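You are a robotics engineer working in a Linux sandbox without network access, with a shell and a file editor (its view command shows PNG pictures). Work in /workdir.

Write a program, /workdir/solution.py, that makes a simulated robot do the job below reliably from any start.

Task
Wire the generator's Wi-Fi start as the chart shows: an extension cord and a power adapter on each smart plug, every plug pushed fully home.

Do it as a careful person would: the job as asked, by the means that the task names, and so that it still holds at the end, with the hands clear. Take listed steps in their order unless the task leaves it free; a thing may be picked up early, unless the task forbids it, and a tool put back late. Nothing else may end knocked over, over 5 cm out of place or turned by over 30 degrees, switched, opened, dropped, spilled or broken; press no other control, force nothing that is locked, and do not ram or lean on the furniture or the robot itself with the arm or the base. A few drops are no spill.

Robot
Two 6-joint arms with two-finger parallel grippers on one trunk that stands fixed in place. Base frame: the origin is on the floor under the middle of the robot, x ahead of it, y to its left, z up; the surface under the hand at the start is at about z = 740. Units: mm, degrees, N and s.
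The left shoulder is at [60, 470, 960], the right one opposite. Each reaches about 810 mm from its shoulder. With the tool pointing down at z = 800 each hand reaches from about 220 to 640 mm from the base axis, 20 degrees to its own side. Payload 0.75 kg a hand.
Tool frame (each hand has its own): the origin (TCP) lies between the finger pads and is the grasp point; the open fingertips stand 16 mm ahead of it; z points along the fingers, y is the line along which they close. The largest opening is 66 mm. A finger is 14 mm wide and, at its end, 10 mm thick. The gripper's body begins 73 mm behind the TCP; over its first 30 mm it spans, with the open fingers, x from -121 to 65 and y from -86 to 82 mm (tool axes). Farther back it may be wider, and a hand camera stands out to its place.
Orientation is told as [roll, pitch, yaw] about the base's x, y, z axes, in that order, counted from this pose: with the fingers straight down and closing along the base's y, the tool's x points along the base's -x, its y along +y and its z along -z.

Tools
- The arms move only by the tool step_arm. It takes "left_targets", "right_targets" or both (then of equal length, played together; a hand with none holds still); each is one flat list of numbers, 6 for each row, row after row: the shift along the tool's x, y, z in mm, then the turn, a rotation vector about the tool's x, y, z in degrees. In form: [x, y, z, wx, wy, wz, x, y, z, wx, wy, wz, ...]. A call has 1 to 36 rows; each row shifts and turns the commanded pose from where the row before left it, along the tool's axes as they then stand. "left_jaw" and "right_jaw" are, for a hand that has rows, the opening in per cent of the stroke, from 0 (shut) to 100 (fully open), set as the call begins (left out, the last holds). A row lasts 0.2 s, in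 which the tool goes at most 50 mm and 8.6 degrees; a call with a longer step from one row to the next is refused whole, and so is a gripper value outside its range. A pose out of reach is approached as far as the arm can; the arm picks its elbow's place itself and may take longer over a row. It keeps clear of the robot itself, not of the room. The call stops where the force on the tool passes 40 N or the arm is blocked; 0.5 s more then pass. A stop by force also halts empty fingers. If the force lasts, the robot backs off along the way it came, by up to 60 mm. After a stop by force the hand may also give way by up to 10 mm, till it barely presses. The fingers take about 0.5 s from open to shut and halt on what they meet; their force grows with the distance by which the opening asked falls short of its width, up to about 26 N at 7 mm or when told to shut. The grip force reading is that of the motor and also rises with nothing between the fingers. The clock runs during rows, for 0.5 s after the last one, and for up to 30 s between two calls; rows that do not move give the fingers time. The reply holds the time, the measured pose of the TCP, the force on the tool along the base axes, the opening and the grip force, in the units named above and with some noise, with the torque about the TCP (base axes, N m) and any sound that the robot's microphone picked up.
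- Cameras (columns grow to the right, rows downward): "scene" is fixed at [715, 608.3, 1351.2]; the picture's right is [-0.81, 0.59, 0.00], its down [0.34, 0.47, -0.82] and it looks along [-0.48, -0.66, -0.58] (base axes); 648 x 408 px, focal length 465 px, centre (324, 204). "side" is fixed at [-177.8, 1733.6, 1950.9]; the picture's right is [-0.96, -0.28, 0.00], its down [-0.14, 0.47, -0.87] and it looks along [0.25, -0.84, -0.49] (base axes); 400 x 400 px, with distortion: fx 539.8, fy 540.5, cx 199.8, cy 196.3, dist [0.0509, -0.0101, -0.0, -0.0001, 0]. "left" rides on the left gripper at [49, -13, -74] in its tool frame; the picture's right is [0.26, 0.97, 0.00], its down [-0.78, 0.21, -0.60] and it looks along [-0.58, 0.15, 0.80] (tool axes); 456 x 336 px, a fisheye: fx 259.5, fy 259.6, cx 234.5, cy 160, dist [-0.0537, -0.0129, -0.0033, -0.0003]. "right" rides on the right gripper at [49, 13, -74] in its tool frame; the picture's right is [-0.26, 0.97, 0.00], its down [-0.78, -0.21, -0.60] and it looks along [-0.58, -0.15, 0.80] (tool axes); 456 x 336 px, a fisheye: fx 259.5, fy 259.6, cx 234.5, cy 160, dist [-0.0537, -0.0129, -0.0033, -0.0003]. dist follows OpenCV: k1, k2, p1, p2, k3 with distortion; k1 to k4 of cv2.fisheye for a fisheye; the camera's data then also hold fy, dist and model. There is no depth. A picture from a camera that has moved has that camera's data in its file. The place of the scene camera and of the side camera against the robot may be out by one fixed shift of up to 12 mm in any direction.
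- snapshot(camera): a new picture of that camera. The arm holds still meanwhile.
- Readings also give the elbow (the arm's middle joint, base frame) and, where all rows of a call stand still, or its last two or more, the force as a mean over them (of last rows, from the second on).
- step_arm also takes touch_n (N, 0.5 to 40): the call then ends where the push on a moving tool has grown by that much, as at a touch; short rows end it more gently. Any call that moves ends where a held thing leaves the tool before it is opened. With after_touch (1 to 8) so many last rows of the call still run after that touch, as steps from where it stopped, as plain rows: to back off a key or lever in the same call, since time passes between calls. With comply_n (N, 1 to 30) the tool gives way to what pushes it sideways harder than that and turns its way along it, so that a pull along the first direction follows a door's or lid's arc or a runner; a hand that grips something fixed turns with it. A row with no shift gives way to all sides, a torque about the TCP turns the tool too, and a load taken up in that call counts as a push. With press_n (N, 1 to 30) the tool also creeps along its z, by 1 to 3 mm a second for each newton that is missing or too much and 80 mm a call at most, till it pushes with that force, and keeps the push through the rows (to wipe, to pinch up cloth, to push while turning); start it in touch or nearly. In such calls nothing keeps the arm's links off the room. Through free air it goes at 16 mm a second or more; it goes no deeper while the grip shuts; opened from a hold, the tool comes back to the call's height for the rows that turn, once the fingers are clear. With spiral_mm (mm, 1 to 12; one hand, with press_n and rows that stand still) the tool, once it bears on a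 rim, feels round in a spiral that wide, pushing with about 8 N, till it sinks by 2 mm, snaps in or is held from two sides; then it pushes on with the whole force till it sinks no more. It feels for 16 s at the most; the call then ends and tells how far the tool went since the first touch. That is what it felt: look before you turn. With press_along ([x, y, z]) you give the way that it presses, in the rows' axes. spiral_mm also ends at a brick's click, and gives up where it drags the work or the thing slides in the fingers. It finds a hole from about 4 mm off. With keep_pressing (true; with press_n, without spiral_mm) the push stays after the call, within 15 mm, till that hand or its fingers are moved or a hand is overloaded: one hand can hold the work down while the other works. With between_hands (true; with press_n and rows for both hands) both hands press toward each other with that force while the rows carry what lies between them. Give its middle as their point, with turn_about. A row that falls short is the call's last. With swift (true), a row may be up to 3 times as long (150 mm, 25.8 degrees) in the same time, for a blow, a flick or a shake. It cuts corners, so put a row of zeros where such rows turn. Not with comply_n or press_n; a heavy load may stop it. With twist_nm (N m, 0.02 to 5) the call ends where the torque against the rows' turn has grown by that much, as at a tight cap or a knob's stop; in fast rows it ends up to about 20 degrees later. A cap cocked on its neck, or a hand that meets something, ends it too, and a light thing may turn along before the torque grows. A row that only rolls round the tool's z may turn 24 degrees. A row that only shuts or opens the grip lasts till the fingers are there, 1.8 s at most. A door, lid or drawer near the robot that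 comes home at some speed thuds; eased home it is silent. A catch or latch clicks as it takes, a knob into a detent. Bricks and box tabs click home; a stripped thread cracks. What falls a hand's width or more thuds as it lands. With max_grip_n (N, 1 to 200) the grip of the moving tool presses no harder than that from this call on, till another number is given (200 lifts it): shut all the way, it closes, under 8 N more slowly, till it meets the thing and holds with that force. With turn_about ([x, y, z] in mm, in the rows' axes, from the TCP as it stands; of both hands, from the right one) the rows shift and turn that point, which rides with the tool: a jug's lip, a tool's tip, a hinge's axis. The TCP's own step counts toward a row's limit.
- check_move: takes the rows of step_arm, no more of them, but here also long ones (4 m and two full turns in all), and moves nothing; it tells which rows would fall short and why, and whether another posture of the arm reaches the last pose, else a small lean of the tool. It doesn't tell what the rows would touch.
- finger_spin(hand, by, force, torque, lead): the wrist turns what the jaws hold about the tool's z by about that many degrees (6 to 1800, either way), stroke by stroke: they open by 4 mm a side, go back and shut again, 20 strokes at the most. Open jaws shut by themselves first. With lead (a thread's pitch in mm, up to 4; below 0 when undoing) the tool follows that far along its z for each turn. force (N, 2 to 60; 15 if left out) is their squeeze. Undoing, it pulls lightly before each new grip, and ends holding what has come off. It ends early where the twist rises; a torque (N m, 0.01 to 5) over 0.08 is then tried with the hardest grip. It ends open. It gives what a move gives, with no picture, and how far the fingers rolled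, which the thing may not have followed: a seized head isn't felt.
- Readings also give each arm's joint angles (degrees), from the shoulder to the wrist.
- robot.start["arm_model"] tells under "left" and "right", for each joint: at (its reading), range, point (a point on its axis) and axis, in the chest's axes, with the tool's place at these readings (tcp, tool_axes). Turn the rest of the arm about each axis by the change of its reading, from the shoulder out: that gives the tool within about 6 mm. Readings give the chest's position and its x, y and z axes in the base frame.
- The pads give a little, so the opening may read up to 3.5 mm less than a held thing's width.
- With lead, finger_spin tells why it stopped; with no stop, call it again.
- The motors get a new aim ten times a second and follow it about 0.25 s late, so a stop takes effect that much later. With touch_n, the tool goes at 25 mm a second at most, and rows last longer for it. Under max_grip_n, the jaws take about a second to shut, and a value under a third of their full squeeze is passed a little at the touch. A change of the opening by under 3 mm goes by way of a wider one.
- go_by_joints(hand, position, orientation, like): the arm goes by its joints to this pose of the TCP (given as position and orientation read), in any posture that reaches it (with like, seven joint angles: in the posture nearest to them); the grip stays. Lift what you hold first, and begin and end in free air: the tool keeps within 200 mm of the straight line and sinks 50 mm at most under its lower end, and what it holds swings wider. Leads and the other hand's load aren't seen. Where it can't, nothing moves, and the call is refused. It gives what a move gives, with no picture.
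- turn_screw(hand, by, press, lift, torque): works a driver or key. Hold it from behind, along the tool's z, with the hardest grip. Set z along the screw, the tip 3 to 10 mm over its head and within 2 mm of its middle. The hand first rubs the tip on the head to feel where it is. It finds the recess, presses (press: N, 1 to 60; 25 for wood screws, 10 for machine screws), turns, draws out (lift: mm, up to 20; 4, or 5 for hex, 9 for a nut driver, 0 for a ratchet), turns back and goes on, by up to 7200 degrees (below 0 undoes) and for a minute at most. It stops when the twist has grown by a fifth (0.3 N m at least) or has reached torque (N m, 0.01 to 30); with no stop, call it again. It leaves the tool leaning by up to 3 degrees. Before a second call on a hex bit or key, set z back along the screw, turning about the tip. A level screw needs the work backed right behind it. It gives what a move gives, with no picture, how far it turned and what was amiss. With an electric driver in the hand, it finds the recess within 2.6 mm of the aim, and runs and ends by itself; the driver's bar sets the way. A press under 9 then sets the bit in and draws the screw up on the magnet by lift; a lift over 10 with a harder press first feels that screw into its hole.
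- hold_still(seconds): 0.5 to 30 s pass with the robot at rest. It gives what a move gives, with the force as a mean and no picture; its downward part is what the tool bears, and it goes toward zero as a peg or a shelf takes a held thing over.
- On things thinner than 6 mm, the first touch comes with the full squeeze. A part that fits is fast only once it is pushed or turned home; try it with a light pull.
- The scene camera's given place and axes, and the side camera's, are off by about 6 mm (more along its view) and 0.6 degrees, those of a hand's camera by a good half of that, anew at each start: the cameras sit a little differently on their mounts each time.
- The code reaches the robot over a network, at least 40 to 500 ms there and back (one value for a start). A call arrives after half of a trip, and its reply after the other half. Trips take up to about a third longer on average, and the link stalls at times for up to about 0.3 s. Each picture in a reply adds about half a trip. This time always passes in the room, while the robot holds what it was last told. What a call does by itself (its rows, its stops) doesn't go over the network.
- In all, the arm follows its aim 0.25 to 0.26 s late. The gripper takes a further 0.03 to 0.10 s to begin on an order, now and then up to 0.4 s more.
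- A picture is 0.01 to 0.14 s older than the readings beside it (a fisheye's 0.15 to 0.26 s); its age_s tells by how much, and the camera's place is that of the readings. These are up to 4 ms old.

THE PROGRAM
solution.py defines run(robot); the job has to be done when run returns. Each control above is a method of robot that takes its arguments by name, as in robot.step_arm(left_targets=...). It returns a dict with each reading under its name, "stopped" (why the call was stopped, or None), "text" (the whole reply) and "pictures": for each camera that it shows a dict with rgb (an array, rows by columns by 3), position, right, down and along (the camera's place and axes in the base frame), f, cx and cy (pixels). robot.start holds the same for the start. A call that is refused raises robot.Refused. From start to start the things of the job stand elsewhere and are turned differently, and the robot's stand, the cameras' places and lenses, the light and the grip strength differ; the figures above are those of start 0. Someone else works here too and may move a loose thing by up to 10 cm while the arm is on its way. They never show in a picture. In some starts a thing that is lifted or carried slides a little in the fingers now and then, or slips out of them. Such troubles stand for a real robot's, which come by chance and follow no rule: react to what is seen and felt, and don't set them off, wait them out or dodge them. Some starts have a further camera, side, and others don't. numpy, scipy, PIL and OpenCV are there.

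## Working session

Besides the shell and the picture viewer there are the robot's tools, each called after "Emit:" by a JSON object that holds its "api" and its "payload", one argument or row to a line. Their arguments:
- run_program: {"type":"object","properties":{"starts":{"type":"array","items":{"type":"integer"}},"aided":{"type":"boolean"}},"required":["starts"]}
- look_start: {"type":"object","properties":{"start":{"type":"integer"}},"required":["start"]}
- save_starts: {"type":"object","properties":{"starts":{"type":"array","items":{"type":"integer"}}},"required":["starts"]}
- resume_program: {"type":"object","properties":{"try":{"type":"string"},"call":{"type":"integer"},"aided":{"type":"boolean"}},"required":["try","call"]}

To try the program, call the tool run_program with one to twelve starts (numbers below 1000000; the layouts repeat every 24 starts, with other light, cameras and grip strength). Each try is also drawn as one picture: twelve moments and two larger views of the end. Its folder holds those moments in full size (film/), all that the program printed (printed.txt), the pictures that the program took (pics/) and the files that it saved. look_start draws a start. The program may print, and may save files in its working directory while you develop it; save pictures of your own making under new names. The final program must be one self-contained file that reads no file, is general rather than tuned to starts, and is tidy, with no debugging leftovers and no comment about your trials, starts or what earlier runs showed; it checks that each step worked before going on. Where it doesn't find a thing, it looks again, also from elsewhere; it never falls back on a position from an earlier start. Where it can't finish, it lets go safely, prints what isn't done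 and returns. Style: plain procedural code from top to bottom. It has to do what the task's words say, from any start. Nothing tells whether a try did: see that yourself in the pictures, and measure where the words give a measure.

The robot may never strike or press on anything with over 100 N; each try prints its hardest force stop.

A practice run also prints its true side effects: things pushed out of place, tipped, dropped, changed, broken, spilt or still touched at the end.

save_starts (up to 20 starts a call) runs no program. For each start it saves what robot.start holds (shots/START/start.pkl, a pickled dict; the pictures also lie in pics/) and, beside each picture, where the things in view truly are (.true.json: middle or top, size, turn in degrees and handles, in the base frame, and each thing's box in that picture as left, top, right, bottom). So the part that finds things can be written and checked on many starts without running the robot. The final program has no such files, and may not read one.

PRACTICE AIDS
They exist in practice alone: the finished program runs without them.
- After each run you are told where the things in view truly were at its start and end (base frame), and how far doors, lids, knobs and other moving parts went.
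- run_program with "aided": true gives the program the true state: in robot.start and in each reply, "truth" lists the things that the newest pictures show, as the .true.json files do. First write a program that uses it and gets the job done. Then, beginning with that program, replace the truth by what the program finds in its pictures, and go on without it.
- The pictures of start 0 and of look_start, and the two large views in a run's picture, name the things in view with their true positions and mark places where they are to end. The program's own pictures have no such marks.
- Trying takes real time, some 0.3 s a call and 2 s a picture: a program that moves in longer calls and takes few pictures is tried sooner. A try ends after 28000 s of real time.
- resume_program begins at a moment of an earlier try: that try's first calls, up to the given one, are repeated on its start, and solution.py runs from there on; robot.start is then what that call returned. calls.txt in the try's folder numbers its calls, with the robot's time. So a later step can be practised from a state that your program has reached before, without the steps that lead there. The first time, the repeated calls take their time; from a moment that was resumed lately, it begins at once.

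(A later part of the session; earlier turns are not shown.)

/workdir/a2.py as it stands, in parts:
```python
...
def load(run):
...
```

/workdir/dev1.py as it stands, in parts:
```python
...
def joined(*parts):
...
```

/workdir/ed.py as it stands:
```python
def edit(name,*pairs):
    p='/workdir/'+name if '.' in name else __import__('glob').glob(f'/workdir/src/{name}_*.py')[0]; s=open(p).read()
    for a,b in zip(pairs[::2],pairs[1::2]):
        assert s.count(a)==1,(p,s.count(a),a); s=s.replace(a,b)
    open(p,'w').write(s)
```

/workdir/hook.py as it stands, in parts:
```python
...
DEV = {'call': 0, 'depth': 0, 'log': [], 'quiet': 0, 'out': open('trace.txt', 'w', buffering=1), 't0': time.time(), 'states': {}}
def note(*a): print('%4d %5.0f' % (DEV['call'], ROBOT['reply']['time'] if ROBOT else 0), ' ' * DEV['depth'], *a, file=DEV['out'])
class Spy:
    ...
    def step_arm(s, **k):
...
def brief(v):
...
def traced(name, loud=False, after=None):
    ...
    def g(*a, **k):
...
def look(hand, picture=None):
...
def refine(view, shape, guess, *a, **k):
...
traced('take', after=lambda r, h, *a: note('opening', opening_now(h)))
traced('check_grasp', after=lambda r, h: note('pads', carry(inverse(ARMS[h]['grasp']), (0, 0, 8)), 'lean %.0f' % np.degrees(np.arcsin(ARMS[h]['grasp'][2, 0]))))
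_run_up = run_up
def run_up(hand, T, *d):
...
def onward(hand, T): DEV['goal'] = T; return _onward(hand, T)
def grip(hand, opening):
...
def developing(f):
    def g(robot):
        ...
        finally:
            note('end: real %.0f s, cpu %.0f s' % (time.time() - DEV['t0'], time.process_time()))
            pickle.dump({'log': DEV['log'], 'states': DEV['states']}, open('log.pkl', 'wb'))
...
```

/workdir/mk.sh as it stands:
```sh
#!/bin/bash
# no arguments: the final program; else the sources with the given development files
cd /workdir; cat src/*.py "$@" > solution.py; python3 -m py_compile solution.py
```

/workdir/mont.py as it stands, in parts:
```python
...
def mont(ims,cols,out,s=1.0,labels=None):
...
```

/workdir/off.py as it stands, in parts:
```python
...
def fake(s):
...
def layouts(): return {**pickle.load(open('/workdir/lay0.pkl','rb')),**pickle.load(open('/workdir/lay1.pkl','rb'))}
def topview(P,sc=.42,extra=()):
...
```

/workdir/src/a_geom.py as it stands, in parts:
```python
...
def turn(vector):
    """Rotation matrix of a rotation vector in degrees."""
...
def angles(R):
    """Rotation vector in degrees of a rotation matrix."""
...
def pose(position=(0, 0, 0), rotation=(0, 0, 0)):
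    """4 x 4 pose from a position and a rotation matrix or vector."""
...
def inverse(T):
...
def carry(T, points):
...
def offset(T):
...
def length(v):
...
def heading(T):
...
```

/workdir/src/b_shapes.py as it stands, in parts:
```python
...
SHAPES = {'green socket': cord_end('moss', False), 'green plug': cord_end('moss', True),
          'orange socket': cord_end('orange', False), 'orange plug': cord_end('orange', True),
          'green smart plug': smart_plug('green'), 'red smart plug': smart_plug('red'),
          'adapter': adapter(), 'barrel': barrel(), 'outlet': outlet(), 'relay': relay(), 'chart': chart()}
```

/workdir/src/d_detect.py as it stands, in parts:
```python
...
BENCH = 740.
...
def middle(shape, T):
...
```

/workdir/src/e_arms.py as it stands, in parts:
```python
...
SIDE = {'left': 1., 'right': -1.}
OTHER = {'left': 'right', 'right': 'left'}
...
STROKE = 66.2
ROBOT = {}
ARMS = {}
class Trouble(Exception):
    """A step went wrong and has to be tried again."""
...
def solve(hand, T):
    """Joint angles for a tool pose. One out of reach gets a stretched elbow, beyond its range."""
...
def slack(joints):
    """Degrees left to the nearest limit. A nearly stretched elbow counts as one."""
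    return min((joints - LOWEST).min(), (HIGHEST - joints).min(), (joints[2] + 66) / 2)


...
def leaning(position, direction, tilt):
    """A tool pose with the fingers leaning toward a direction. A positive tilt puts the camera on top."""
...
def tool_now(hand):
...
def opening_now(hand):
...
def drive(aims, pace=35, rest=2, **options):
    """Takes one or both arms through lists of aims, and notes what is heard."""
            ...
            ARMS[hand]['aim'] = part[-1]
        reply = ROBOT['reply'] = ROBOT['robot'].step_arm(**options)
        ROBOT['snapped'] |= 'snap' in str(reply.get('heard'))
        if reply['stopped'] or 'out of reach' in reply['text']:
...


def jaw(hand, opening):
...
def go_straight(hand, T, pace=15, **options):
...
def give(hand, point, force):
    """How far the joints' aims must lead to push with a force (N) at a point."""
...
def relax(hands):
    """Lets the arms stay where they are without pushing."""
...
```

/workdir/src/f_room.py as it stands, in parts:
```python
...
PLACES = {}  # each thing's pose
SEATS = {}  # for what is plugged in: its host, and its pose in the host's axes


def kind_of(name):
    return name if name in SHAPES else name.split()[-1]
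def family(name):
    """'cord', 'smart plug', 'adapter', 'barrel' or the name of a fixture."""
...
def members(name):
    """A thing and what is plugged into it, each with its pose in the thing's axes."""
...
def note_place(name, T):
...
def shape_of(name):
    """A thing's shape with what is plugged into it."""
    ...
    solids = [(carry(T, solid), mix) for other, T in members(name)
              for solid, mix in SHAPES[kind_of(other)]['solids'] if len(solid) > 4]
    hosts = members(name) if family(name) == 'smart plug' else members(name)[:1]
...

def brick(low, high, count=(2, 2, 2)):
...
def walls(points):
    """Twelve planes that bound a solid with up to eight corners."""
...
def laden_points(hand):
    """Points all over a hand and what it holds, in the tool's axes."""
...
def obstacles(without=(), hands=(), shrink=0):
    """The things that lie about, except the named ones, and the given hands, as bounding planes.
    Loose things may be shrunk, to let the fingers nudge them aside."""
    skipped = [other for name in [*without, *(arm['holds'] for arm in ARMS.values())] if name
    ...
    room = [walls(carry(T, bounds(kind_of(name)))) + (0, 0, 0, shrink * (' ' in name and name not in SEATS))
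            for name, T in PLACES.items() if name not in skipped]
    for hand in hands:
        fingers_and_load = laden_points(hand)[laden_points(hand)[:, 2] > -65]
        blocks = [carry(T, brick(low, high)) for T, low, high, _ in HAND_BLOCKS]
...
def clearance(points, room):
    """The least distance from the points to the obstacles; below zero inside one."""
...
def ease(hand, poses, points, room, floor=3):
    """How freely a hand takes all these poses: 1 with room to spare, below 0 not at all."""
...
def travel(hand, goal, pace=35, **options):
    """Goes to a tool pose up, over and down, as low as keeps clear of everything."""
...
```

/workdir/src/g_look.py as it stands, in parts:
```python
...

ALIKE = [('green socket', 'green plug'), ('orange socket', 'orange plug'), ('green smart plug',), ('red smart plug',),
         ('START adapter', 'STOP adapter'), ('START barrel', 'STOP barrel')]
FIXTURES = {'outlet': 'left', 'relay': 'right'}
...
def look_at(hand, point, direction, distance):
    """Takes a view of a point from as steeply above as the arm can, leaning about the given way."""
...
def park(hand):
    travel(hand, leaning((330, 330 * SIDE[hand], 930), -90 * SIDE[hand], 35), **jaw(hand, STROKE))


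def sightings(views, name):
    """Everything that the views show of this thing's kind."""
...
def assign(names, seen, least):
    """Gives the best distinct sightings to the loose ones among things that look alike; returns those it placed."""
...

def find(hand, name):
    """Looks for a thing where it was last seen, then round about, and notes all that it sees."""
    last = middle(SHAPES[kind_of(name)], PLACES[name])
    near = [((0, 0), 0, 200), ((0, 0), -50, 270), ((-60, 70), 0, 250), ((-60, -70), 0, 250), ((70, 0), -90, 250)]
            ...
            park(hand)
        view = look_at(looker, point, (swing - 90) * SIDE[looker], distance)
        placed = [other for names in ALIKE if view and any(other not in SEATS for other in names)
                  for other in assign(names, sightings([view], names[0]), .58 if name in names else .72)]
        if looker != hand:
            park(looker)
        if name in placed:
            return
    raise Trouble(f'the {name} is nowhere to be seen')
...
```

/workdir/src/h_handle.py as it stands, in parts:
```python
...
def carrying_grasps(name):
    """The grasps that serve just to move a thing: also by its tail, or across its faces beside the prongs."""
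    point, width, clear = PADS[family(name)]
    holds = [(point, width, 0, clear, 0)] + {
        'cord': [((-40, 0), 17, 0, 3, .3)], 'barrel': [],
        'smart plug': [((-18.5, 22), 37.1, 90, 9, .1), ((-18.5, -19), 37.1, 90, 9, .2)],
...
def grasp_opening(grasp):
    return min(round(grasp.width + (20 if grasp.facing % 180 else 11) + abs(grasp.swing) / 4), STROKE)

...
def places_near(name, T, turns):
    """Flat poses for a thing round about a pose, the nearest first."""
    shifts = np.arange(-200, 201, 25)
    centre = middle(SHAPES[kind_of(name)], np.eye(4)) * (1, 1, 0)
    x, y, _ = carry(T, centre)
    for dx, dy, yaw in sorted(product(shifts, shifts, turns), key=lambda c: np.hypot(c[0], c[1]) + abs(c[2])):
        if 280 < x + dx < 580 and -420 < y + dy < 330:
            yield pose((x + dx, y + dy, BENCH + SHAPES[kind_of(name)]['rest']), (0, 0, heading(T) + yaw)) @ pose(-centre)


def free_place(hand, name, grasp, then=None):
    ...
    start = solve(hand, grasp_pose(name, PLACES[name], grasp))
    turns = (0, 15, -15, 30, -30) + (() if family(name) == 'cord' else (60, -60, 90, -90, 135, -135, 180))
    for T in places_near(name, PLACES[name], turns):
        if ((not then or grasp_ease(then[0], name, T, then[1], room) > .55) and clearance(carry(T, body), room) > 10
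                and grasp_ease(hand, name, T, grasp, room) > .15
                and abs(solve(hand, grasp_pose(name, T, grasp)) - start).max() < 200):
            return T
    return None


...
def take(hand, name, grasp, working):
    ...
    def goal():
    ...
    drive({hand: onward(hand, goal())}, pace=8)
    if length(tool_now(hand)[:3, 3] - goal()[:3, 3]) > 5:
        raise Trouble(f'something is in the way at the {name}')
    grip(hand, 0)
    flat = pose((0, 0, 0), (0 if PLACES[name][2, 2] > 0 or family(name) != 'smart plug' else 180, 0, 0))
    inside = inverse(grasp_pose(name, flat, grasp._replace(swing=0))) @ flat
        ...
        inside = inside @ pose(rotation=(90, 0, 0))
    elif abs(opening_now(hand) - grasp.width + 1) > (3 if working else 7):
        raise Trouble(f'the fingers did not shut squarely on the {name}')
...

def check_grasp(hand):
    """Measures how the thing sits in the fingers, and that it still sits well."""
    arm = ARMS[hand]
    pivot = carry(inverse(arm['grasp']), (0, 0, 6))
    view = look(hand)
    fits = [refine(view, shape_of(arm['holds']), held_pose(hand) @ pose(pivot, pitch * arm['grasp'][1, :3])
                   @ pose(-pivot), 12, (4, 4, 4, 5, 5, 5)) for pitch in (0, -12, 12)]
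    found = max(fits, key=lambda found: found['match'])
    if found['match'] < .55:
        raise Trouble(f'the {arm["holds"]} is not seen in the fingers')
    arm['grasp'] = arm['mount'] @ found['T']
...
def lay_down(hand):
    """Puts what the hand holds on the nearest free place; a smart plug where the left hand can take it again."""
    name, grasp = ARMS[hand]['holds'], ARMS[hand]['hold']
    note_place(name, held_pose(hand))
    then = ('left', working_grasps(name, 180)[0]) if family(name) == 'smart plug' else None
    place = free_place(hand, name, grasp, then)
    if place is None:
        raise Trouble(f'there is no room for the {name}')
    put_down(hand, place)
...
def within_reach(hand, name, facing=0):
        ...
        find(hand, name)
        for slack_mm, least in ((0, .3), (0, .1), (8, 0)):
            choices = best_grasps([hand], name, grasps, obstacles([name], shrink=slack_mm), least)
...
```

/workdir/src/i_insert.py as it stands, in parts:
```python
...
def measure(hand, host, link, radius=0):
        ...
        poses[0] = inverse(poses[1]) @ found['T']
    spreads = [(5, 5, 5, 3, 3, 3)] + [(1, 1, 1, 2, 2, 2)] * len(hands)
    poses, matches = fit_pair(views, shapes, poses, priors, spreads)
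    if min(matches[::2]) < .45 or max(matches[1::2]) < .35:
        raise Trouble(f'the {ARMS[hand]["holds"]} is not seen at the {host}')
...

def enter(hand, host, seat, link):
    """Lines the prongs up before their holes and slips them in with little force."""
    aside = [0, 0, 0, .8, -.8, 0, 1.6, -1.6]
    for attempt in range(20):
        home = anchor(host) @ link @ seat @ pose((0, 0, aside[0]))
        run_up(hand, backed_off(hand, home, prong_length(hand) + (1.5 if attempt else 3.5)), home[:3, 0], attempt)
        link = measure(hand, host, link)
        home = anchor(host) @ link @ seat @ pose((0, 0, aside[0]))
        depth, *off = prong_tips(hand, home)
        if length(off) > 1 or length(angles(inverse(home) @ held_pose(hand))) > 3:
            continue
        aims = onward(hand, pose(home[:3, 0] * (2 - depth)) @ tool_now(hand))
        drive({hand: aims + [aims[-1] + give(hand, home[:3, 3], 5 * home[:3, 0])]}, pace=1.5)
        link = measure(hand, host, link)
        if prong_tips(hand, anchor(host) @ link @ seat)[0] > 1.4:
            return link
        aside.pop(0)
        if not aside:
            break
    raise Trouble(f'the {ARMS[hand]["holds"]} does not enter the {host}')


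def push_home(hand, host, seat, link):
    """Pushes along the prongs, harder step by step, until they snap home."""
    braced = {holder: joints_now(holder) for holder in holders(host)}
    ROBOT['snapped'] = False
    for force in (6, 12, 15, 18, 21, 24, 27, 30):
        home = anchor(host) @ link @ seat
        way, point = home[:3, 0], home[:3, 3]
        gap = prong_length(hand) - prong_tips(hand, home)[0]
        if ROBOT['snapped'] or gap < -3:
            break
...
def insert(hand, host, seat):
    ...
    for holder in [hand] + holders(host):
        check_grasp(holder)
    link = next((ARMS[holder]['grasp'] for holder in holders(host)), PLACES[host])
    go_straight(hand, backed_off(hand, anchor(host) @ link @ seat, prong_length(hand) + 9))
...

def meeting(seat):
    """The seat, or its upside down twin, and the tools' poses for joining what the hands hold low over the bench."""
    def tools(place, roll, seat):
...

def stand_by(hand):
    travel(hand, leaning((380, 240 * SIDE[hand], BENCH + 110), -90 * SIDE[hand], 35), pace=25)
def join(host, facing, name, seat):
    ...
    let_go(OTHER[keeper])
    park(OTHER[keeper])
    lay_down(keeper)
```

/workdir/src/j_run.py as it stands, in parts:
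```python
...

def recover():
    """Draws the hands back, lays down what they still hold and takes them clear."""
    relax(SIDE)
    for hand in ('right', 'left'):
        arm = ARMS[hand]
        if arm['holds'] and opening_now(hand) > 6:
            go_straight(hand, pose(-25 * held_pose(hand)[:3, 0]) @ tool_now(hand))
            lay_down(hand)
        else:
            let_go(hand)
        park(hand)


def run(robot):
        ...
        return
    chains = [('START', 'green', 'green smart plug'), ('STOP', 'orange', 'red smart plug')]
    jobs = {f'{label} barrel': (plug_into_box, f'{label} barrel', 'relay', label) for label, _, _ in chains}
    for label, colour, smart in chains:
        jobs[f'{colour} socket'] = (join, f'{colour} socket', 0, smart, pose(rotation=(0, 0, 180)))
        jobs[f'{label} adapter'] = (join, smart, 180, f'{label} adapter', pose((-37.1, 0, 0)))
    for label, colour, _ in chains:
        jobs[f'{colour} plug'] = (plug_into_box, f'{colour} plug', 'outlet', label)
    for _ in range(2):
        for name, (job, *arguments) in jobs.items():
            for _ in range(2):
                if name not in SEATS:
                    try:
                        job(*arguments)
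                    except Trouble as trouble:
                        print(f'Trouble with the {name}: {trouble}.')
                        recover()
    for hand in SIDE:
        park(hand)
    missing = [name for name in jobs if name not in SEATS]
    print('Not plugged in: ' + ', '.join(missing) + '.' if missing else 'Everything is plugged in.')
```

```bash
cd /workdir && cp -r src old/src_027 && cat > e18.py <<'E'
from ed import edit
edit('e', """        reply = ROBOT['reply'] = ROBOT['robot'].step_arm(**options)
""", """        reply = ROBOT['reply'] = ROBOT['robot'].step_arm(**options)
""")
edit('f', """SEATS = {}  # for what is plugged in: its host, and its pose in the host's axes
""", """SEATS = {}  # for what is plugged in: its host, and its pose in the host's axes
SNAGS = []  # where a fingertip came down on something unseen
PLATFORM = (-200, -600, BENCH), (173, 600, 836)
""",
"""for solid, mix in SHAPES[kind_of(other)]['solids'] if len(solid) > 4]""",
"""for solid, mix in SHAPES[kind_of(other)]['solids'] if len(solid) > 4 or other == name]""",
"""            for name, T in PLACES.items() if name not in skipped]
""", """            for name, T in PLACES.items() if name not in skipped]
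    room += [walls(brick(*PLATFORM))] + [walls(brick(point - 4, point + 4)) for point in SNAGS if not shrink]
""")
edit('g', """ALIKE = [('green socket', 'green plug'), ('orange socket', 'orange plug'), ('green smart plug',), ('red smart plug',),
""", """ALIKE = [('green smart plug',), ('red smart plug',), ('green socket', 'green plug'), ('orange socket', 'orange plug'),
""",
"""    travel(hand, leaning((330, 330 * SIDE[hand], 930), -90 * SIDE[hand], 35), **jaw(hand, STROKE))
""", """    T = leaning((330, 330 * SIDE[hand], 930), -90 * SIDE[hand], 35)
    if length(offset(inverse(T) @ tool_now(hand))) > 25:
        travel(hand, T, **jaw(hand, STROKE))
""",
"""def find(hand, name):
    \"\"\"Looks for a thing where it was last seen, then round about, and notes all that it sees.\"\"\"
""", """def glance(hand, name, point, swing=0, distance=200):
    \"\"\"Looks at a point and notes all that lies there; tells whether the named thing was among it.\"\"\"
    view = look_at(hand, point, (swing - 90) * SIDE[hand], distance)
    return name in [other for names in ALIKE if view and any(other not in SEATS for other in names)
                    for other in assign(names, sightings([view], names[0]), .58 if name in names else .66)]


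def find(hand, name):
    \"\"\"Looks for a thing where it was last seen, then round about.\"\"\"
""",
"""        view = look_at(looker, point, (swing - 90) * SIDE[looker], distance)
        placed = [other for names in ALIKE if view and any(other not in SEATS for other in names)
                  for other in assign(names, sightings([view], names[0]), .58 if name in names else .72)]
        if looker != hand:
            park(looker)
        if name in placed:
""", """        seen = glance(looker, name, point, swing, distance)
        if looker != hand:
            park(looker)
        if seen:
""")
edit('h', "(20 if grasp.facing % 180 else 11)", "(20 if grasp.facing % 180 else 10.5)",
"""    \"\"\"Flat poses for a thing round about a pose, the nearest first.\"\"\"
    shifts = np.arange(-200, 201, 25)
    centre = middle(SHAPES[kind_of(name)], np.eye(4)) * (1, 1, 0)
    x, y, _ = carry(T, centre)
    for dx, dy, yaw in sorted(product(shifts, shifts, turns), key=lambda c: np.hypot(c[0], c[1]) + abs(c[2])):
        if 280 < x + dx < 580 and -420 < y + dy < 330:
            yield pose((x + dx, y + dy, BENCH + SHAPES[kind_of(name)]['rest']), (0, 0, heading(T) + yaw)) @ pose(-centre)
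""", """    \"\"\"Flat poses for a thing round about a pose, each with how far off it is, the nearest first.\"\"\"
    shifts = np.arange(-200, 201, 20)
    shape = SHAPES[kind_of(name)]
    centre = middle(shape, np.eye(4)) * (1, 1, 0)
    x, y, _ = carry(T, centre)
    for way, dx, dy, yaw in sorted((np.hypot(dx, dy) + abs(yaw), dx, dy, yaw)
                                   for dx, dy, yaw in product(shifts, shifts, turns)):
        if 265 < x + dx < 580 and -420 < y + dy < 330:
            yield way, pose((x + dx, y + dy, BENCH + shape['rest']), (0, 0, heading(T) + yaw)) @ pose(-centre)
""",
"""    turns = (0, 15, -15, 30, -30) + (() if family(name) == 'cord' else (60, -60, 90, -90, 135, -135, 180))
    for T in places_near(name, PLACES[name], turns):
        if ((not then or grasp_ease(then[0], name, T, then[1], room) > .55) and clearance(carry(T, body), room) > 10
                and grasp_ease(hand, name, T, grasp, room) > .15
                and abs(solve(hand, grasp_pose(name, T, grasp)) - start).max() < 200):
            return T
    return None
""", """    corded = any(family(other) == 'cord' for other, _ in members(name))
    turns = (0, 15, -15, 30, -30) + (() if corded else (60, -60, 90, -90, 135, -135, 180))
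    best, least = None, np.inf
    for way, T in places_near(name, PLACES[name], turns):
        if way > least:
            break
        gap = clearance(carry(T, body), room)
        cost = way + 4 * max(30 - gap, 0)
        if (gap > 8 and cost < least and (not then or grasp_ease(then[0], name, T, then[1], room) > .6)
                and grasp_ease(hand, name, T, grasp, room) > .15
                and abs(solve(hand, grasp_pose(name, T, grasp)) - start).max() < 200):
            best, least = T, cost
    return best
""",
"""    if length(tool_now(hand)[:3, 3] - goal()[:3, 3]) > 5:
        raise Trouble(f'something is in the way at the {name}')
    grip(hand, 0)
""", """    tips = carry(tool_now(hand), [(0, side * (opening_now(hand) / 2 + 2), 16) for side in (1, -1)])
    if length(tool_now(hand)[:3, 3] - goal()[:3, 3]) < 13:
        grip(hand, 0)
    if length(tool_now(hand)[:3, 3] - goal()[:3, 3]) > 6.5 or opening_now(hand) > grasp.width + (2 if working else 10):
        SNAGS.extend(tips)
        raise Trouble(f'something is in the way at the {name}')
""",
"""    elif abs(opening_now(hand) - grasp.width + 1) > (3 if working else 7):""",
"""    elif opening_now(hand) < grasp.width - (4 if working else 8):""",
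"""def check_grasp(hand):
    \"\"\"Measures how the thing sits in the fingers, and that it still sits well.\"\"\"
    arm = ARMS[hand]
    pivot = carry(inverse(arm['grasp']), (0, 0, 6))
    view = look(hand)
    fits = [refine(view, shape_of(arm['holds']), held_pose(hand) @ pose(pivot, pitch * arm['grasp'][1, :3])
                   @ pose(-pivot), 12, (4, 4, 4, 5, 5, 5)) for pitch in (0, -12, 12)]
    found = max(fits, key=lambda found: found['match'])
    if found['match'] < .55:
""", """def check_grasp(hand, least):
    \"\"\"Measures how the thing sits in the fingers, and that it still sits well.\"\"\"
    arm = ARMS[hand]
    found = refine(look(hand), shape_of(arm['holds']), held_pose(hand), 16, (4, 4, 4, 2, 2, 2))
    if found['match'] < least:
""",
"""a smart plug where the left hand can take it again.""", """a smart plug where it can be taken for its next joint.""",
"""    then = ('left', working_grasps(name, 180)[0]) if family(name) == 'smart plug' else None
    place = free_place(hand, name, grasp, then)
    if place is None:
""", """    joined = [family(other) for other, _ in members(name)]
    then = None
    if joined[0] == 'smart plug' and len(joined) < 3:
        then = ('right', working_grasps(name)[0]) if 'adapter' in joined else ('left', working_grasps(name, 180)[0])
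    place = free_place(hand, name, grasp, then)
    if place is None:
        place = free_place(hand, name, grasp)
    if place is None:
""",
"((0, .3), (0, .1), (8, 0))", "((0, .15), (8, 0))",
"""    check_grasp(hand)
""", """    check_grasp(hand, .5)
""")
edit('i', """    spreads = [(5, 5, 5, 3, 3, 3)] + [(1, 1, 1, 2, 2, 2)] * len(hands)
""", """    spreads = [(5, 5, 5, 3, 3, 3)] + [(1, 1, 1, *[.3 if host in FIXTURES else 2] * 3)] * len(hands)
""", "min(matches[::2]) < .45", "min(matches[::2]) < .3")
s=open('src/i_insert.py').read()
a,b=s.index('def enter('),s.index('def push_home(')
s=s[:a]+'''def enter(hand, host, seat, link):
    """Lines the prongs up before their holes and slips them in with little force.
    Prongs that miss skid over the face, so the next try starts from the other side of the holes."""
    spots_to_try = [(0, 0), (0, 0), (0, .9), (0, -.9), (.7, .3), (-.7, .3), (0, 1.8), (0, -1.8), (.7, -.7), (-.7, -.7)]
    skids = [(0, -1.2 * (host in FIXTURES))]
    for attempt in range(30):
        aside = np.clip(spots_to_try[0] - np.mean(skids, axis=0) / 2, -2.5, 2.5)
        home = anchor(host) @ link @ seat @ pose((0, *aside))
        run_up(hand, backed_off(hand, home, prong_length(hand) + (1.8 if attempt else 3.5)), home[:3, 0], attempt)
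        link = measure(hand, host, link)
        home = anchor(host) @ link @ seat
        depth, *start = prong_tips(hand, home)
        if length(start - aside) > 1 or length(angles(inverse(home) @ held_pose(hand))) > 3:
            continue
        for way, force in ((2 - depth, 5), (2, 0)):
            aims = onward(hand, pose(home[:3, 0] * way) @ tool_now(hand))
            drive({hand: aims + [aims[-1] + give(hand, home[:3, 3], force * home[:3, 0])]}, pace=1.5)
            link = measure(hand, host, link)
            depth, *end = prong_tips(hand, anchor(host) @ link @ seat)
            if depth > 1.9:
                return link
            if depth < .6:
                break
        skids.append(np.subtract(end, start))
        spots_to_try.pop(0)
        if not spots_to_try:
            break
    raise Trouble(f'the {ARMS[hand]["holds"]} does not enter the {host}')


'''+s[b:]
a,b=s.index('def meeting('),s.index('def stand_by(')
s=s[:a]+'''def meeting(host, seat):
    """The seat, or its upside down twin, and the tools' poses for joining what the hands hold.
    They meet low and close to where the host lay, so that a cord keeps its shape."""
    def tools(place, roll, seat):
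        T = place @ pose(rotation=(roll, 0, 0))
        return {'left': T @ inverse(ARMS['left']['grasp'] @ seat), 'right': T @ inverse(ARMS['right']['grasp'])}

    roll, seat = min(product(range(0, 360, 45), (seat, seat @ pose(rotation=(180, 0, 0)))),
                     key=lambda choice: max(T[2, 2] for T in tools(np.eye(4), *choice).values()))
    room, points = obstacles(), {hand: laden_points(hand) for hand in SIDE}
    near = PLACES[host] @ seat @ pose((-35, 0, 0))
    shifts = range(-180, 181, 30)
    places = sorted(product(shifts, shifts, (0, 20, 40, 70, 100), range(54, 127, 12)),
                    key=lambda place: length((place[0], place[1], 2 * place[2], 2.5 * (place[3] - heading(near)))))
    for least in (.7, .1):
        for x, y, z, yaw in places:
            poses = tools(pose((near[0, 3] + x, near[1, 3] + y, BENCH + 50 + z), (0, 0, yaw)), roll, seat)
            away = pose(turn((0, 0, yaw)) @ (-40, 0, 0)) @ poses['right']
            if (ease('right', [poses['right'], away], points['right'], room, 10) > least
                    and ease('left', [poses['left']], points['left'], room, 10) > least):
                return seat, poses['left'], away
    raise Trouble('the hands have no room to meet')


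'''+s[b:]
open('src/i_insert.py','w').write(s)
edit('i', "        check_grasp(holder)\n", "        check_grasp(holder, .3)\n", "meeting(seat)\n    travel", "meeting(host, seat)\n    travel",
"""    park(OTHER[keeper])
""", """    if keeper == 'right':
        plug = host.replace('socket', 'plug')
        glance('left', plug, PLACES[plug][:3, 3], distance=230)
    park(OTHER[keeper])
""")
edit('j', """    chains = [('START', 'green', 'green smart plug'), ('STOP', 'orange', 'red smart plug')]
    jobs = {f'{label} barrel': (plug_into_box, f'{label} barrel', 'relay', label) for label, _, _ in chains}
    for label, colour, smart in chains:
        jobs[f'{colour} socket'] = (join, f'{colour} socket', 0, smart, pose(rotation=(0, 0, 180)))
        jobs[f'{label} adapter'] = (join, smart, 180, f'{label} adapter', pose((-37.1, 0, 0)))
    for label, colour, _ in chains:
        jobs[f'{colour} plug'] = (plug_into_box, f'{colour} plug', 'outlet', label)
    for _ in range(2):
        for name, (job, *arguments) in jobs.items():
            for _ in range(2):
                if name not in SEATS:
                    try:
                        job(*arguments)
                    except Trouble as trouble:
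                        print(f'Trouble with the {name}: {trouble}.')
                        recover()
    for hand in SIDE:
        park(hand)
""", """    jobs = {f'{label} barrel': (plug_into_box, f'{label} barrel', 'relay', label) for label in ('START', 'STOP')}
    for label, colour, smart in (('STOP', 'orange', 'red smart plug'), ('START', 'green', 'green smart plug')):
        jobs[f'{label} adapter'] = (join, smart, 180, f'{label} adapter', pose((-37.1, 0, 0)))
        jobs[f'{colour} socket'] = (join, f'{colour} socket', 0, smart, pose(rotation=(0, 0, 180)))
        jobs[f'{colour} plug'] = (plug_into_box, f'{colour} plug', 'outlet', label)
    for _ in range(ROUNDS):
        for name, (job, *arguments) in jobs.items():
            SNAGS.clear()
            for _ in range(3):
                if name not in SEATS and not attempt_to(job, *arguments):
                    recover()
    recover()
""", """def recover():
    \"\"\"Draws the hands back, lays down what they still hold and takes them clear.\"\"\"
    relax(SIDE)
    for hand in ('right', 'left'):
        arm = ARMS[hand]
        if arm['holds'] and opening_now(hand) > 6:
            go_straight(hand, pose(-25 * held_pose(hand)[:3, 0]) @ tool_now(hand))
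            lay_down(hand)
        else:
            let_go(hand)
        park(hand)
""", """ROUNDS = 2


def attempt_to(action, *arguments):
    try:
        action(*arguments)
    except Trouble as trouble:
        print(f'Trouble: {trouble}.')
        return False
    return True


def free_hand(hand):
    \"\"\"Draws a hand back, lays down what it still holds and takes it clear.\"\"\"
    if ARMS[hand]['holds'] in set(PLACES) - set(SEATS) and opening_now(hand) > 6:
        go_straight(hand, pose(-25 * held_pose(hand)[:3, 0]) @ tool_now(hand))
        lay_down(hand)
    elif ARMS[hand]['holds'] or tool_now(hand)[2, 3] < BENCH + 80:
        let_go(hand)
    park(hand)


def recover():
    attempt_to(relax, SIDE)
    for hand in ('right', 'left'):
        if not any(attempt_to(free_hand, hand) for _ in range(3)):
            attempt_to(let_go, hand)
""")
edit('hook.py', "traced('check_grasp', after=lambda r, h:", "traced('glance'); traced('meeting', after=lambda r, *a: note('meet', brief(r[1]), brief(r[2])))\ntraced('check_grasp', after=lambda r, h, *a:",
"note('end: real %.0f s, cpu %.0f s' % (time.time() - DEV['t0'], time.process_time()))", "note('end: real %.0f s, cpu %.0f s, mem %d' % (time.time() - DEV['t0'], time.process_time(), __import__('resource').getrusage(0).ru_maxrss / 1000))")
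E
python3 e18.py && echo 'ROUNDS = 1
run = developing(run)' > t.py && ./mk.sh hook.py t.py && python3 s11.py
```

```text
0 START adapter fetch r (0, 180, 0, 0) 1.00 by 4
1 
2 orange plug fetch r (0, 0, 0, -35) 0.78 by 14
3 red smart plug fetch r (22, 90, 0, -35) 0.51 by 165
4 red smart plug fetch r (22, 90, 0, -43) 0.85 by 28
5 
6 red smart plug fetch r (-19, 90, 0, -24) 1.00 by 30
7 orange socket fetch r (0, 0, 0, -24) 0.84 by 33; orange plug fetch r (0, 0, 0, -43) 0.81 by 95
8 red smart plug fetch l (22, 90, 0, -50) 0.42 by 63
9 
10 STOP barrel fetch r (0, 0, 0, 0) 0.23 by 114; red smart plug fetch r (22, 90, 0, -43) 0.73 by 72; orange plug fetch l (0, 180, 0, -43) 0.93 by 20
11 STOP barrel fetch* r (0, 0, 12, -50) 0.27 by 152; orange plug fetch l (0, 0, 0, 24) 0.57 by 31
12 
13 red smart plug fetch l (22, 90, 0, -43) 0.73 by 67
14 green smart plug fetch l (22, 90, 0, -24) 1.00 by 81; red smart plug fetch l (22, 90, -12, -50) 0.08 by 103
15 green smart plug fetch r (22, 90, 0, -12) 1.00 by 15; orange socket **NONE**; orange plug **NONE**
16 STOP barrel fetch r (0, 0, 0, 0) 0.51 by 82; red smart plug fetch r (22, 90, 0, -43) 0.68 by 63
17 
18 red smart plug fetch r (22, 90, 0, -24) 1.00 by 15
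19 
20 green smart plug fetch r (22, 90, 0, -24) 1.00 by 20
21 orange plug fetch r (0, 0, 0, -43) 0.06 by 53
22 
23 
```

```bash
cd /workdir && cat > s16.py <<'E'
exec(open('off.py').read())
L=layouts(); fake(0)
TOOL={}; row=[]
PARK={h:leaning((330, 330 * SIDE[h], 930), -90 * SIDE[h], 35) for h in SIDE}
def tool_now(h): return TOOL[h]
def opening_now(h): return ARMS[h]['hold'].width if ARMS[h]['holds'] else 66
def travel(h,T,*a,**k): TOOL[h]=T
def find(*a): pass
def glance(*a,**k): pass
def relax(*a): pass
def check_grasp(*a): pass
def insert(hand,host,seat): TOOL[hand]=backed_off(hand,anchor(host)@next((ARMS[h]['grasp'] for h in holders(host)),PLACES[host])@seat,0)
def take(h,n,g,working):
    TOOL[h]=grasp_pose(n,PLACES[n],g); ARMS[h].update(holds=n,grasp=inverse(grasp_pose(n,PLACES[n],g._replace(swing=0)))@PLACES[n],hold=g._replace(swing=0))
    if not working: row.append('fetch %s %s'%(h[0],n))
    elif grasp_ease(h,n,PLACES[n],g,obstacles([n]))<=0: row.append('nudge '+n)
def put_down(h,T):
    n=ARMS[h]['holds']; d=length(T[:2,3]-PLACES[n][:2,3])
    if d>50: row.append('(%s by %d)'%(n,d))
    note_place(n,T); ARMS[h]['holds']=None
def let_go(h): ARMS[h]['holds']=None
_m=meeting
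def meeting(host,seat):
    r=_m(host,seat); T=r[1]@ARMS['left']['grasp']; d=T[:3,3]-PLACES[host][:3,3]
    if 'socket' in host and (length(d[:2])>70 or d[2]>65): row.append('meet %s %s'%(host,d.round()))
    return r
ims=[]
for s in eval(sys.argv[1]):
    t0=time.time()
    PLACES.clear(); SEATS.clear(); PLACES.update(L[s][0]); PLACES.setdefault('outlet',pose((0,522,.7))@PLACES['relay']); row.clear(); TOOL.update(PARK)
    for a in ARMS.values(): a['holds']=None
    a=topview(PLACES,.3)
    jobs = {f'{label} barrel': (plug_into_box, f'{label} barrel', 'relay', label) for label in ('START', 'STOP')}
    for label, colour, smart in (('STOP', 'orange', 'red smart plug'), ('START', 'green', 'green smart plug')):
        jobs[f'{label} adapter'] = (join, smart, 180, f'{label} adapter', pose((-37.1, 0, 0)))
        jobs[f'{colour} socket'] = (join, f'{colour} socket', 0, smart, pose(rotation=(0, 0, 180)))
        jobs[f'{colour} plug'] = (plug_into_box, f'{colour} plug', 'outlet', label)
    for n,(j,*r) in jobs.items():
        try: j(*r)
        except Trouble as t:
            row.append('**%s**'%t)
            for x in ARMS.values(): x['holds']=None
        TOOL.update(PARK)
    print(s,'%.0fs'%(time.time()-t0),'; '.join(row).replace(' smart plug','S').replace('orange','or'),flush=True)
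    ims.append(np.vstack([a,topview(PLACES,.3)]))
pickle.dump(ims,open('/tmp/ims%s.pkl'%sys.argv[2],'wb'))
E
(timeout 550 python3 s16.py 'range(12)' 0 > /tmp/o0 2>&1 & timeout 550 python3 s16.py 'range(12,24)' 1 >/tmp/o1 2>&1; wait); cat /tmp/o0 /tmp/o1; python3 -c "
import pickle; from mont import mont
I=pickle.load(open('/tmp/ims0.pkl','rb'))+pickle.load(open('/tmp/ims1.pkl','rb')); mont(I,6,'v/a.png',1,[str(i) for i in range(24)])"
```

```text
0 3s fetch r redS; (redS by 79); (redS by 113); fetch r START adapter; (greenS by 134)
1 5s fetch r STOP barrel; (STOP barrel by 141); fetch r redS; fetch r STOP adapter; (redS by 219); (greenS by 128)
2 3s fetch r redS; (redS by 215); (redS by 128); fetch r or plug
3 3s fetch r redS; (redS by 219); (redS by 97); (redS by 101)
4 4s fetch r redS; (redS by 62); (redS by 151); fetch l or plug
5 3s fetch r redS; (redS by 203); (redS by 103)
6 1s (redS by 63)
7 4s fetch r redS; (redS by 88); fetch r or socket; (or socket by 96); fetch r or plug; (or plug by 212); (greenS by 62)
8 2s fetch l redS; (redS by 149); (redS by 101); (greenS by 63)
9 3s fetch r redS; (redS by 64); fetch r STOP adapter; fetch r greenS
10 3s fetch r STOP barrel; (STOP barrel by 114); fetch r redS; (redS by 144); (redS by 52); fetch l or plug
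11 4s fetch r STOP barrel; (STOP barrel by 152); fetch r redS; (redS by 113); fetch l or plug; (or plug by 57); fetch r greenS; (greenS by 58)
12 1s (redS by 82); (greenS by 80)
13 2s fetch l redS; (redS by 134); (redS by 100)
14 2s **the redS is out of reach**; **the redS is out of reach**
15 3s fetch r STOP barrel; (STOP barrel by 88); **the or socket is out of reach**; **the or plug is out of reach**; fetch l greenS; (greenS by 80)
16 4s fetch r STOP barrel; (STOP barrel by 82); fetch r redS; (redS by 56); (redS by 228); (redS by 63)
17 4s fetch l redS; (redS by 226); (redS by 170); (redS by 145)
18 4s fetch r redS; (redS by 63); (redS by 219); (redS by 115)
19 3s fetch l redS; (redS by 69); (redS by 83); (redS by 121)
20 3s fetch r STOP barrel; (STOP barrel by 82); fetch r redS; (redS by 148)
21 3s fetch r redS; (redS by 200); (redS by 128); **the or plug is out of reach**
22 2s fetch r redS; (redS by 60)
23 2s fetch r redS; (redS by 116)
```

View /workdir/v/a.png

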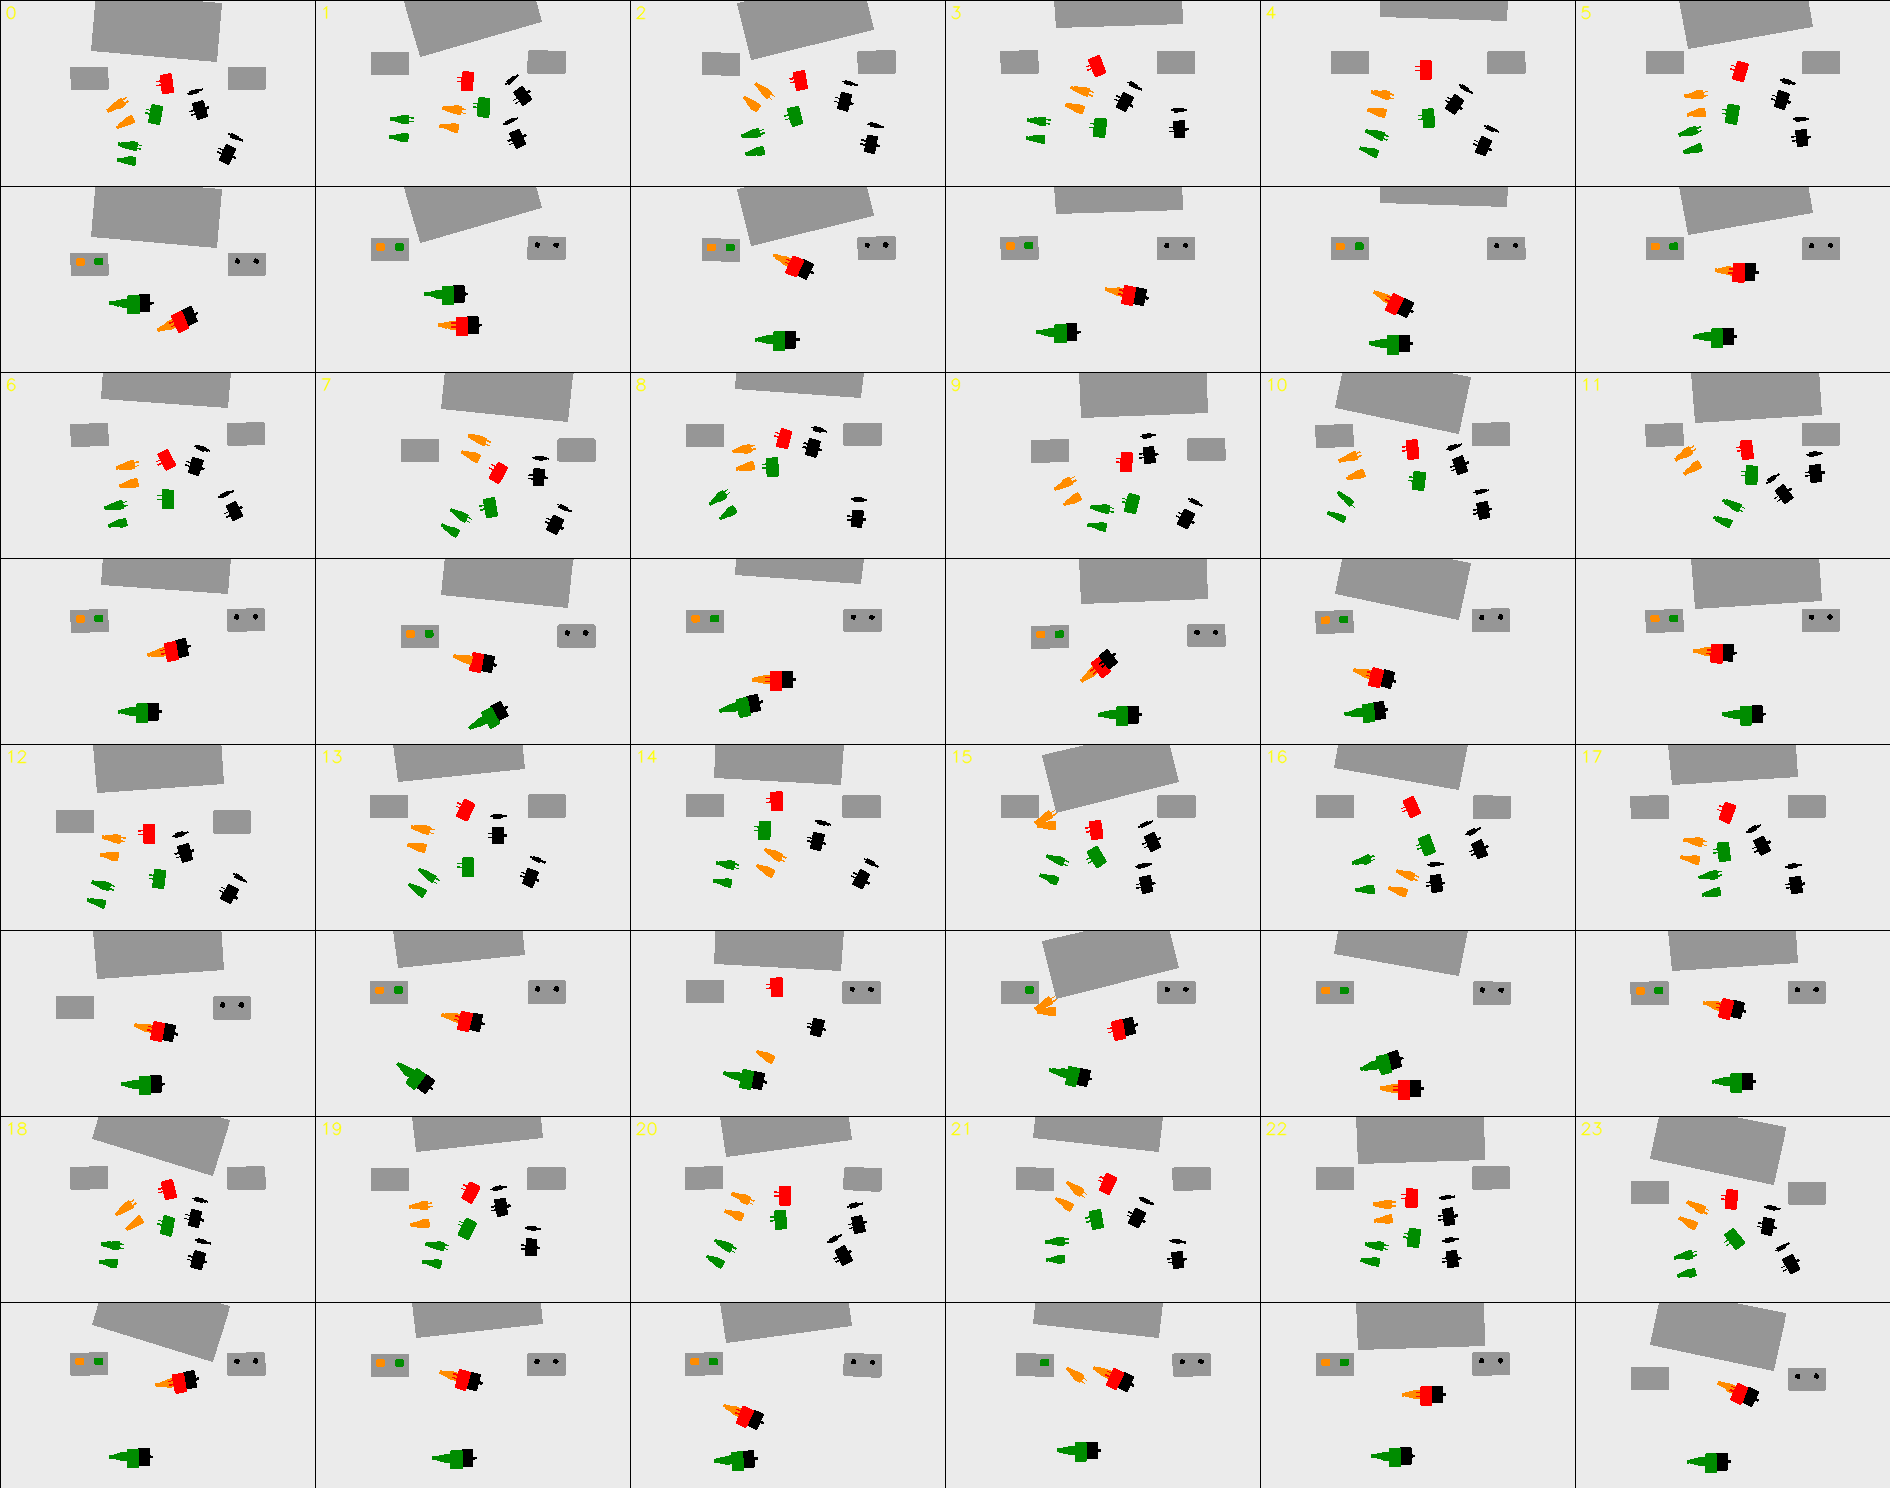

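```bash
cd /workdir && cat > e19.py <<'E'
from ed import edit
edit('e', "(joints[2] + 66) / 2)", "(joints[2] + 72) / 2.5)")
edit('f', """    room += [walls(brick(*PLATFORM))] + [walls(brick(point - 4, point + 4)) for point in SNAGS if not shrink]
""", """    room.append(walls(brick(*PLATFORM)))
    if not shrink:
        room += [walls(brick(point - 4, point + 4)) for point in SNAGS]
        room += [walls(carry(T, brick((-170, -3, -8), (-50, 3, -2)))) for name, T in PLACES.items()
                 if family(name) == 'cord' and name not in skipped and T[2, 3] < BENCH + 25]
""", "Loose things may be shrunk, to let the fingers nudge them aside.", "Loose things may be shrunk, and cords left out, to let the fingers nudge them aside.")
edit('h', "'cord': [((-40, 0), 17, 0, 3, .3)]", "'cord': [((-40, 0), 17, 0, 3, .3), ((-75, 0), 8, 0, 1.5, .8), ((-105, 0), 8, 0, 1.5, 1)]",
"also by its tail, or across", "also by its tail or cord, or across",
"""    return min(round(grasp.width + (20 if grasp.facing % 180 else 10.5) + abs(grasp.swing) / 4), STROKE)
""", """    spare = 20 if grasp.facing % 180 else max(10.5, -.3 * grasp.point[0])
    return min(round(grasp.width + spare + abs(grasp.swing) / 4), STROKE)
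""", "grasp.width - (4 if working else 8)", "grasp.width - (4 if working else grasp.width / 2)")
old="""    for label, colour, smart in (('STOP', 'orange', 'red smart plug'), ('START', 'green', 'green smart plug')):
        jobs[f'{label} adapter'] = (join, smart, 180, f'{label} adapter', pose((-37.1, 0, 0)))
        jobs[f'{colour} socket'] = (join, f'{colour} socket', 0, smart, pose(rotation=(0, 0, 180)))
"""
new="""    chains = [('START', 'green', 'green smart plug'), ('STOP', 'orange', 'red smart plug')]
    for label, colour, smart in chains:
        jobs[f'{label} adapter'] = (join, smart, 180, f'{label} adapter', pose((-37.1, 0, 0)))
        jobs[f'{colour} socket'] = (join, f'{colour} socket', 0, smart, pose(rotation=(0, 0, 180)))
    for label, colour, _ in chains[::-1]:
"""
edit('j', old, new); edit('s16.py', old, new)
E
python3 e19.py; (timeout 550 python3 s16.py 'range(12)' 0 > /tmp/o0 2>&1 & timeout 550 python3 s16.py 'range(12,24)' 1 >/tmp/o1 2>&1; wait); cat /tmp/o0 /tmp/o1
```

```text
0 10s fetch r START adapter; (greenS by 63); fetch r redS; meet or socket [ 48. -60.  40.]
1 16s fetch r STOP barrel; (STOP barrel by 141); fetch r redS; fetch r STOP adapter; (redS by 63)
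2 12s fetch r redS; (redS by 63); fetch l or plug; (or plug by 189)
3 8s fetch r redS; (redS by 176)
4 6s (greenS by 56); fetch r redS; (redS by 62)
5 5s fetch r redS; (redS by 94)
6 4s 
7 14s (greenS by 62); fetch r redS; (redS by 65); fetch r or socket; fetch r or plug; (or plug by 197)
8 6s fetch l redS; (redS by 87)
9 13s fetch r redS; (redS by 64); fetch r STOP adapter; fetch l or socket; (or socket by 76); (redS by 128)
10 8s fetch r STOP barrel; (STOP barrel by 114); fetch r redS; fetch l or plug; (or plug by 101)
11 16s fetch r STOP barrel; (STOP barrel by 152); fetch r greenS; fetch r redS; (redS by 84); fetch l or plug
12 6s (greenS by 80)
13 15s fetch l redS; (redS by 72); fetch l green plug; (green plug by 72)
14 18s (greenS by 172); fetch l redS; (redS by 235); (redS by 163)
15 16s fetch r STOP barrel; (STOP barrel by 88); fetch r greenS; **the or socket is out of reach**; fetch l or plug; (or plug by 119)
16 12s fetch r STOP barrel; (STOP barrel by 82); fetch l green socket; (greenS by 101); fetch r redS; (redS by 56)
17 10s (greenS by 107); fetch l redS; (redS by 89); (redS by 99); fetch l or plug
18 7s fetch r redS; (redS by 67); fetch l green plug; (green plug by 89)
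19 9s fetch l redS; (redS by 65)
20 6s fetch r STOP barrel; (STOP barrel by 82); fetch r greenS; fetch r redS
21 14s fetch r redS; (redS by 139); **the or plug is out of reach**
22 5s fetch r redS; (redS by 63)
23 2s (greenS by 50); fetch r redS
```

```bash
cd /workdir && ./mk.sh hook.py t.py
```

```text
(no output)
```

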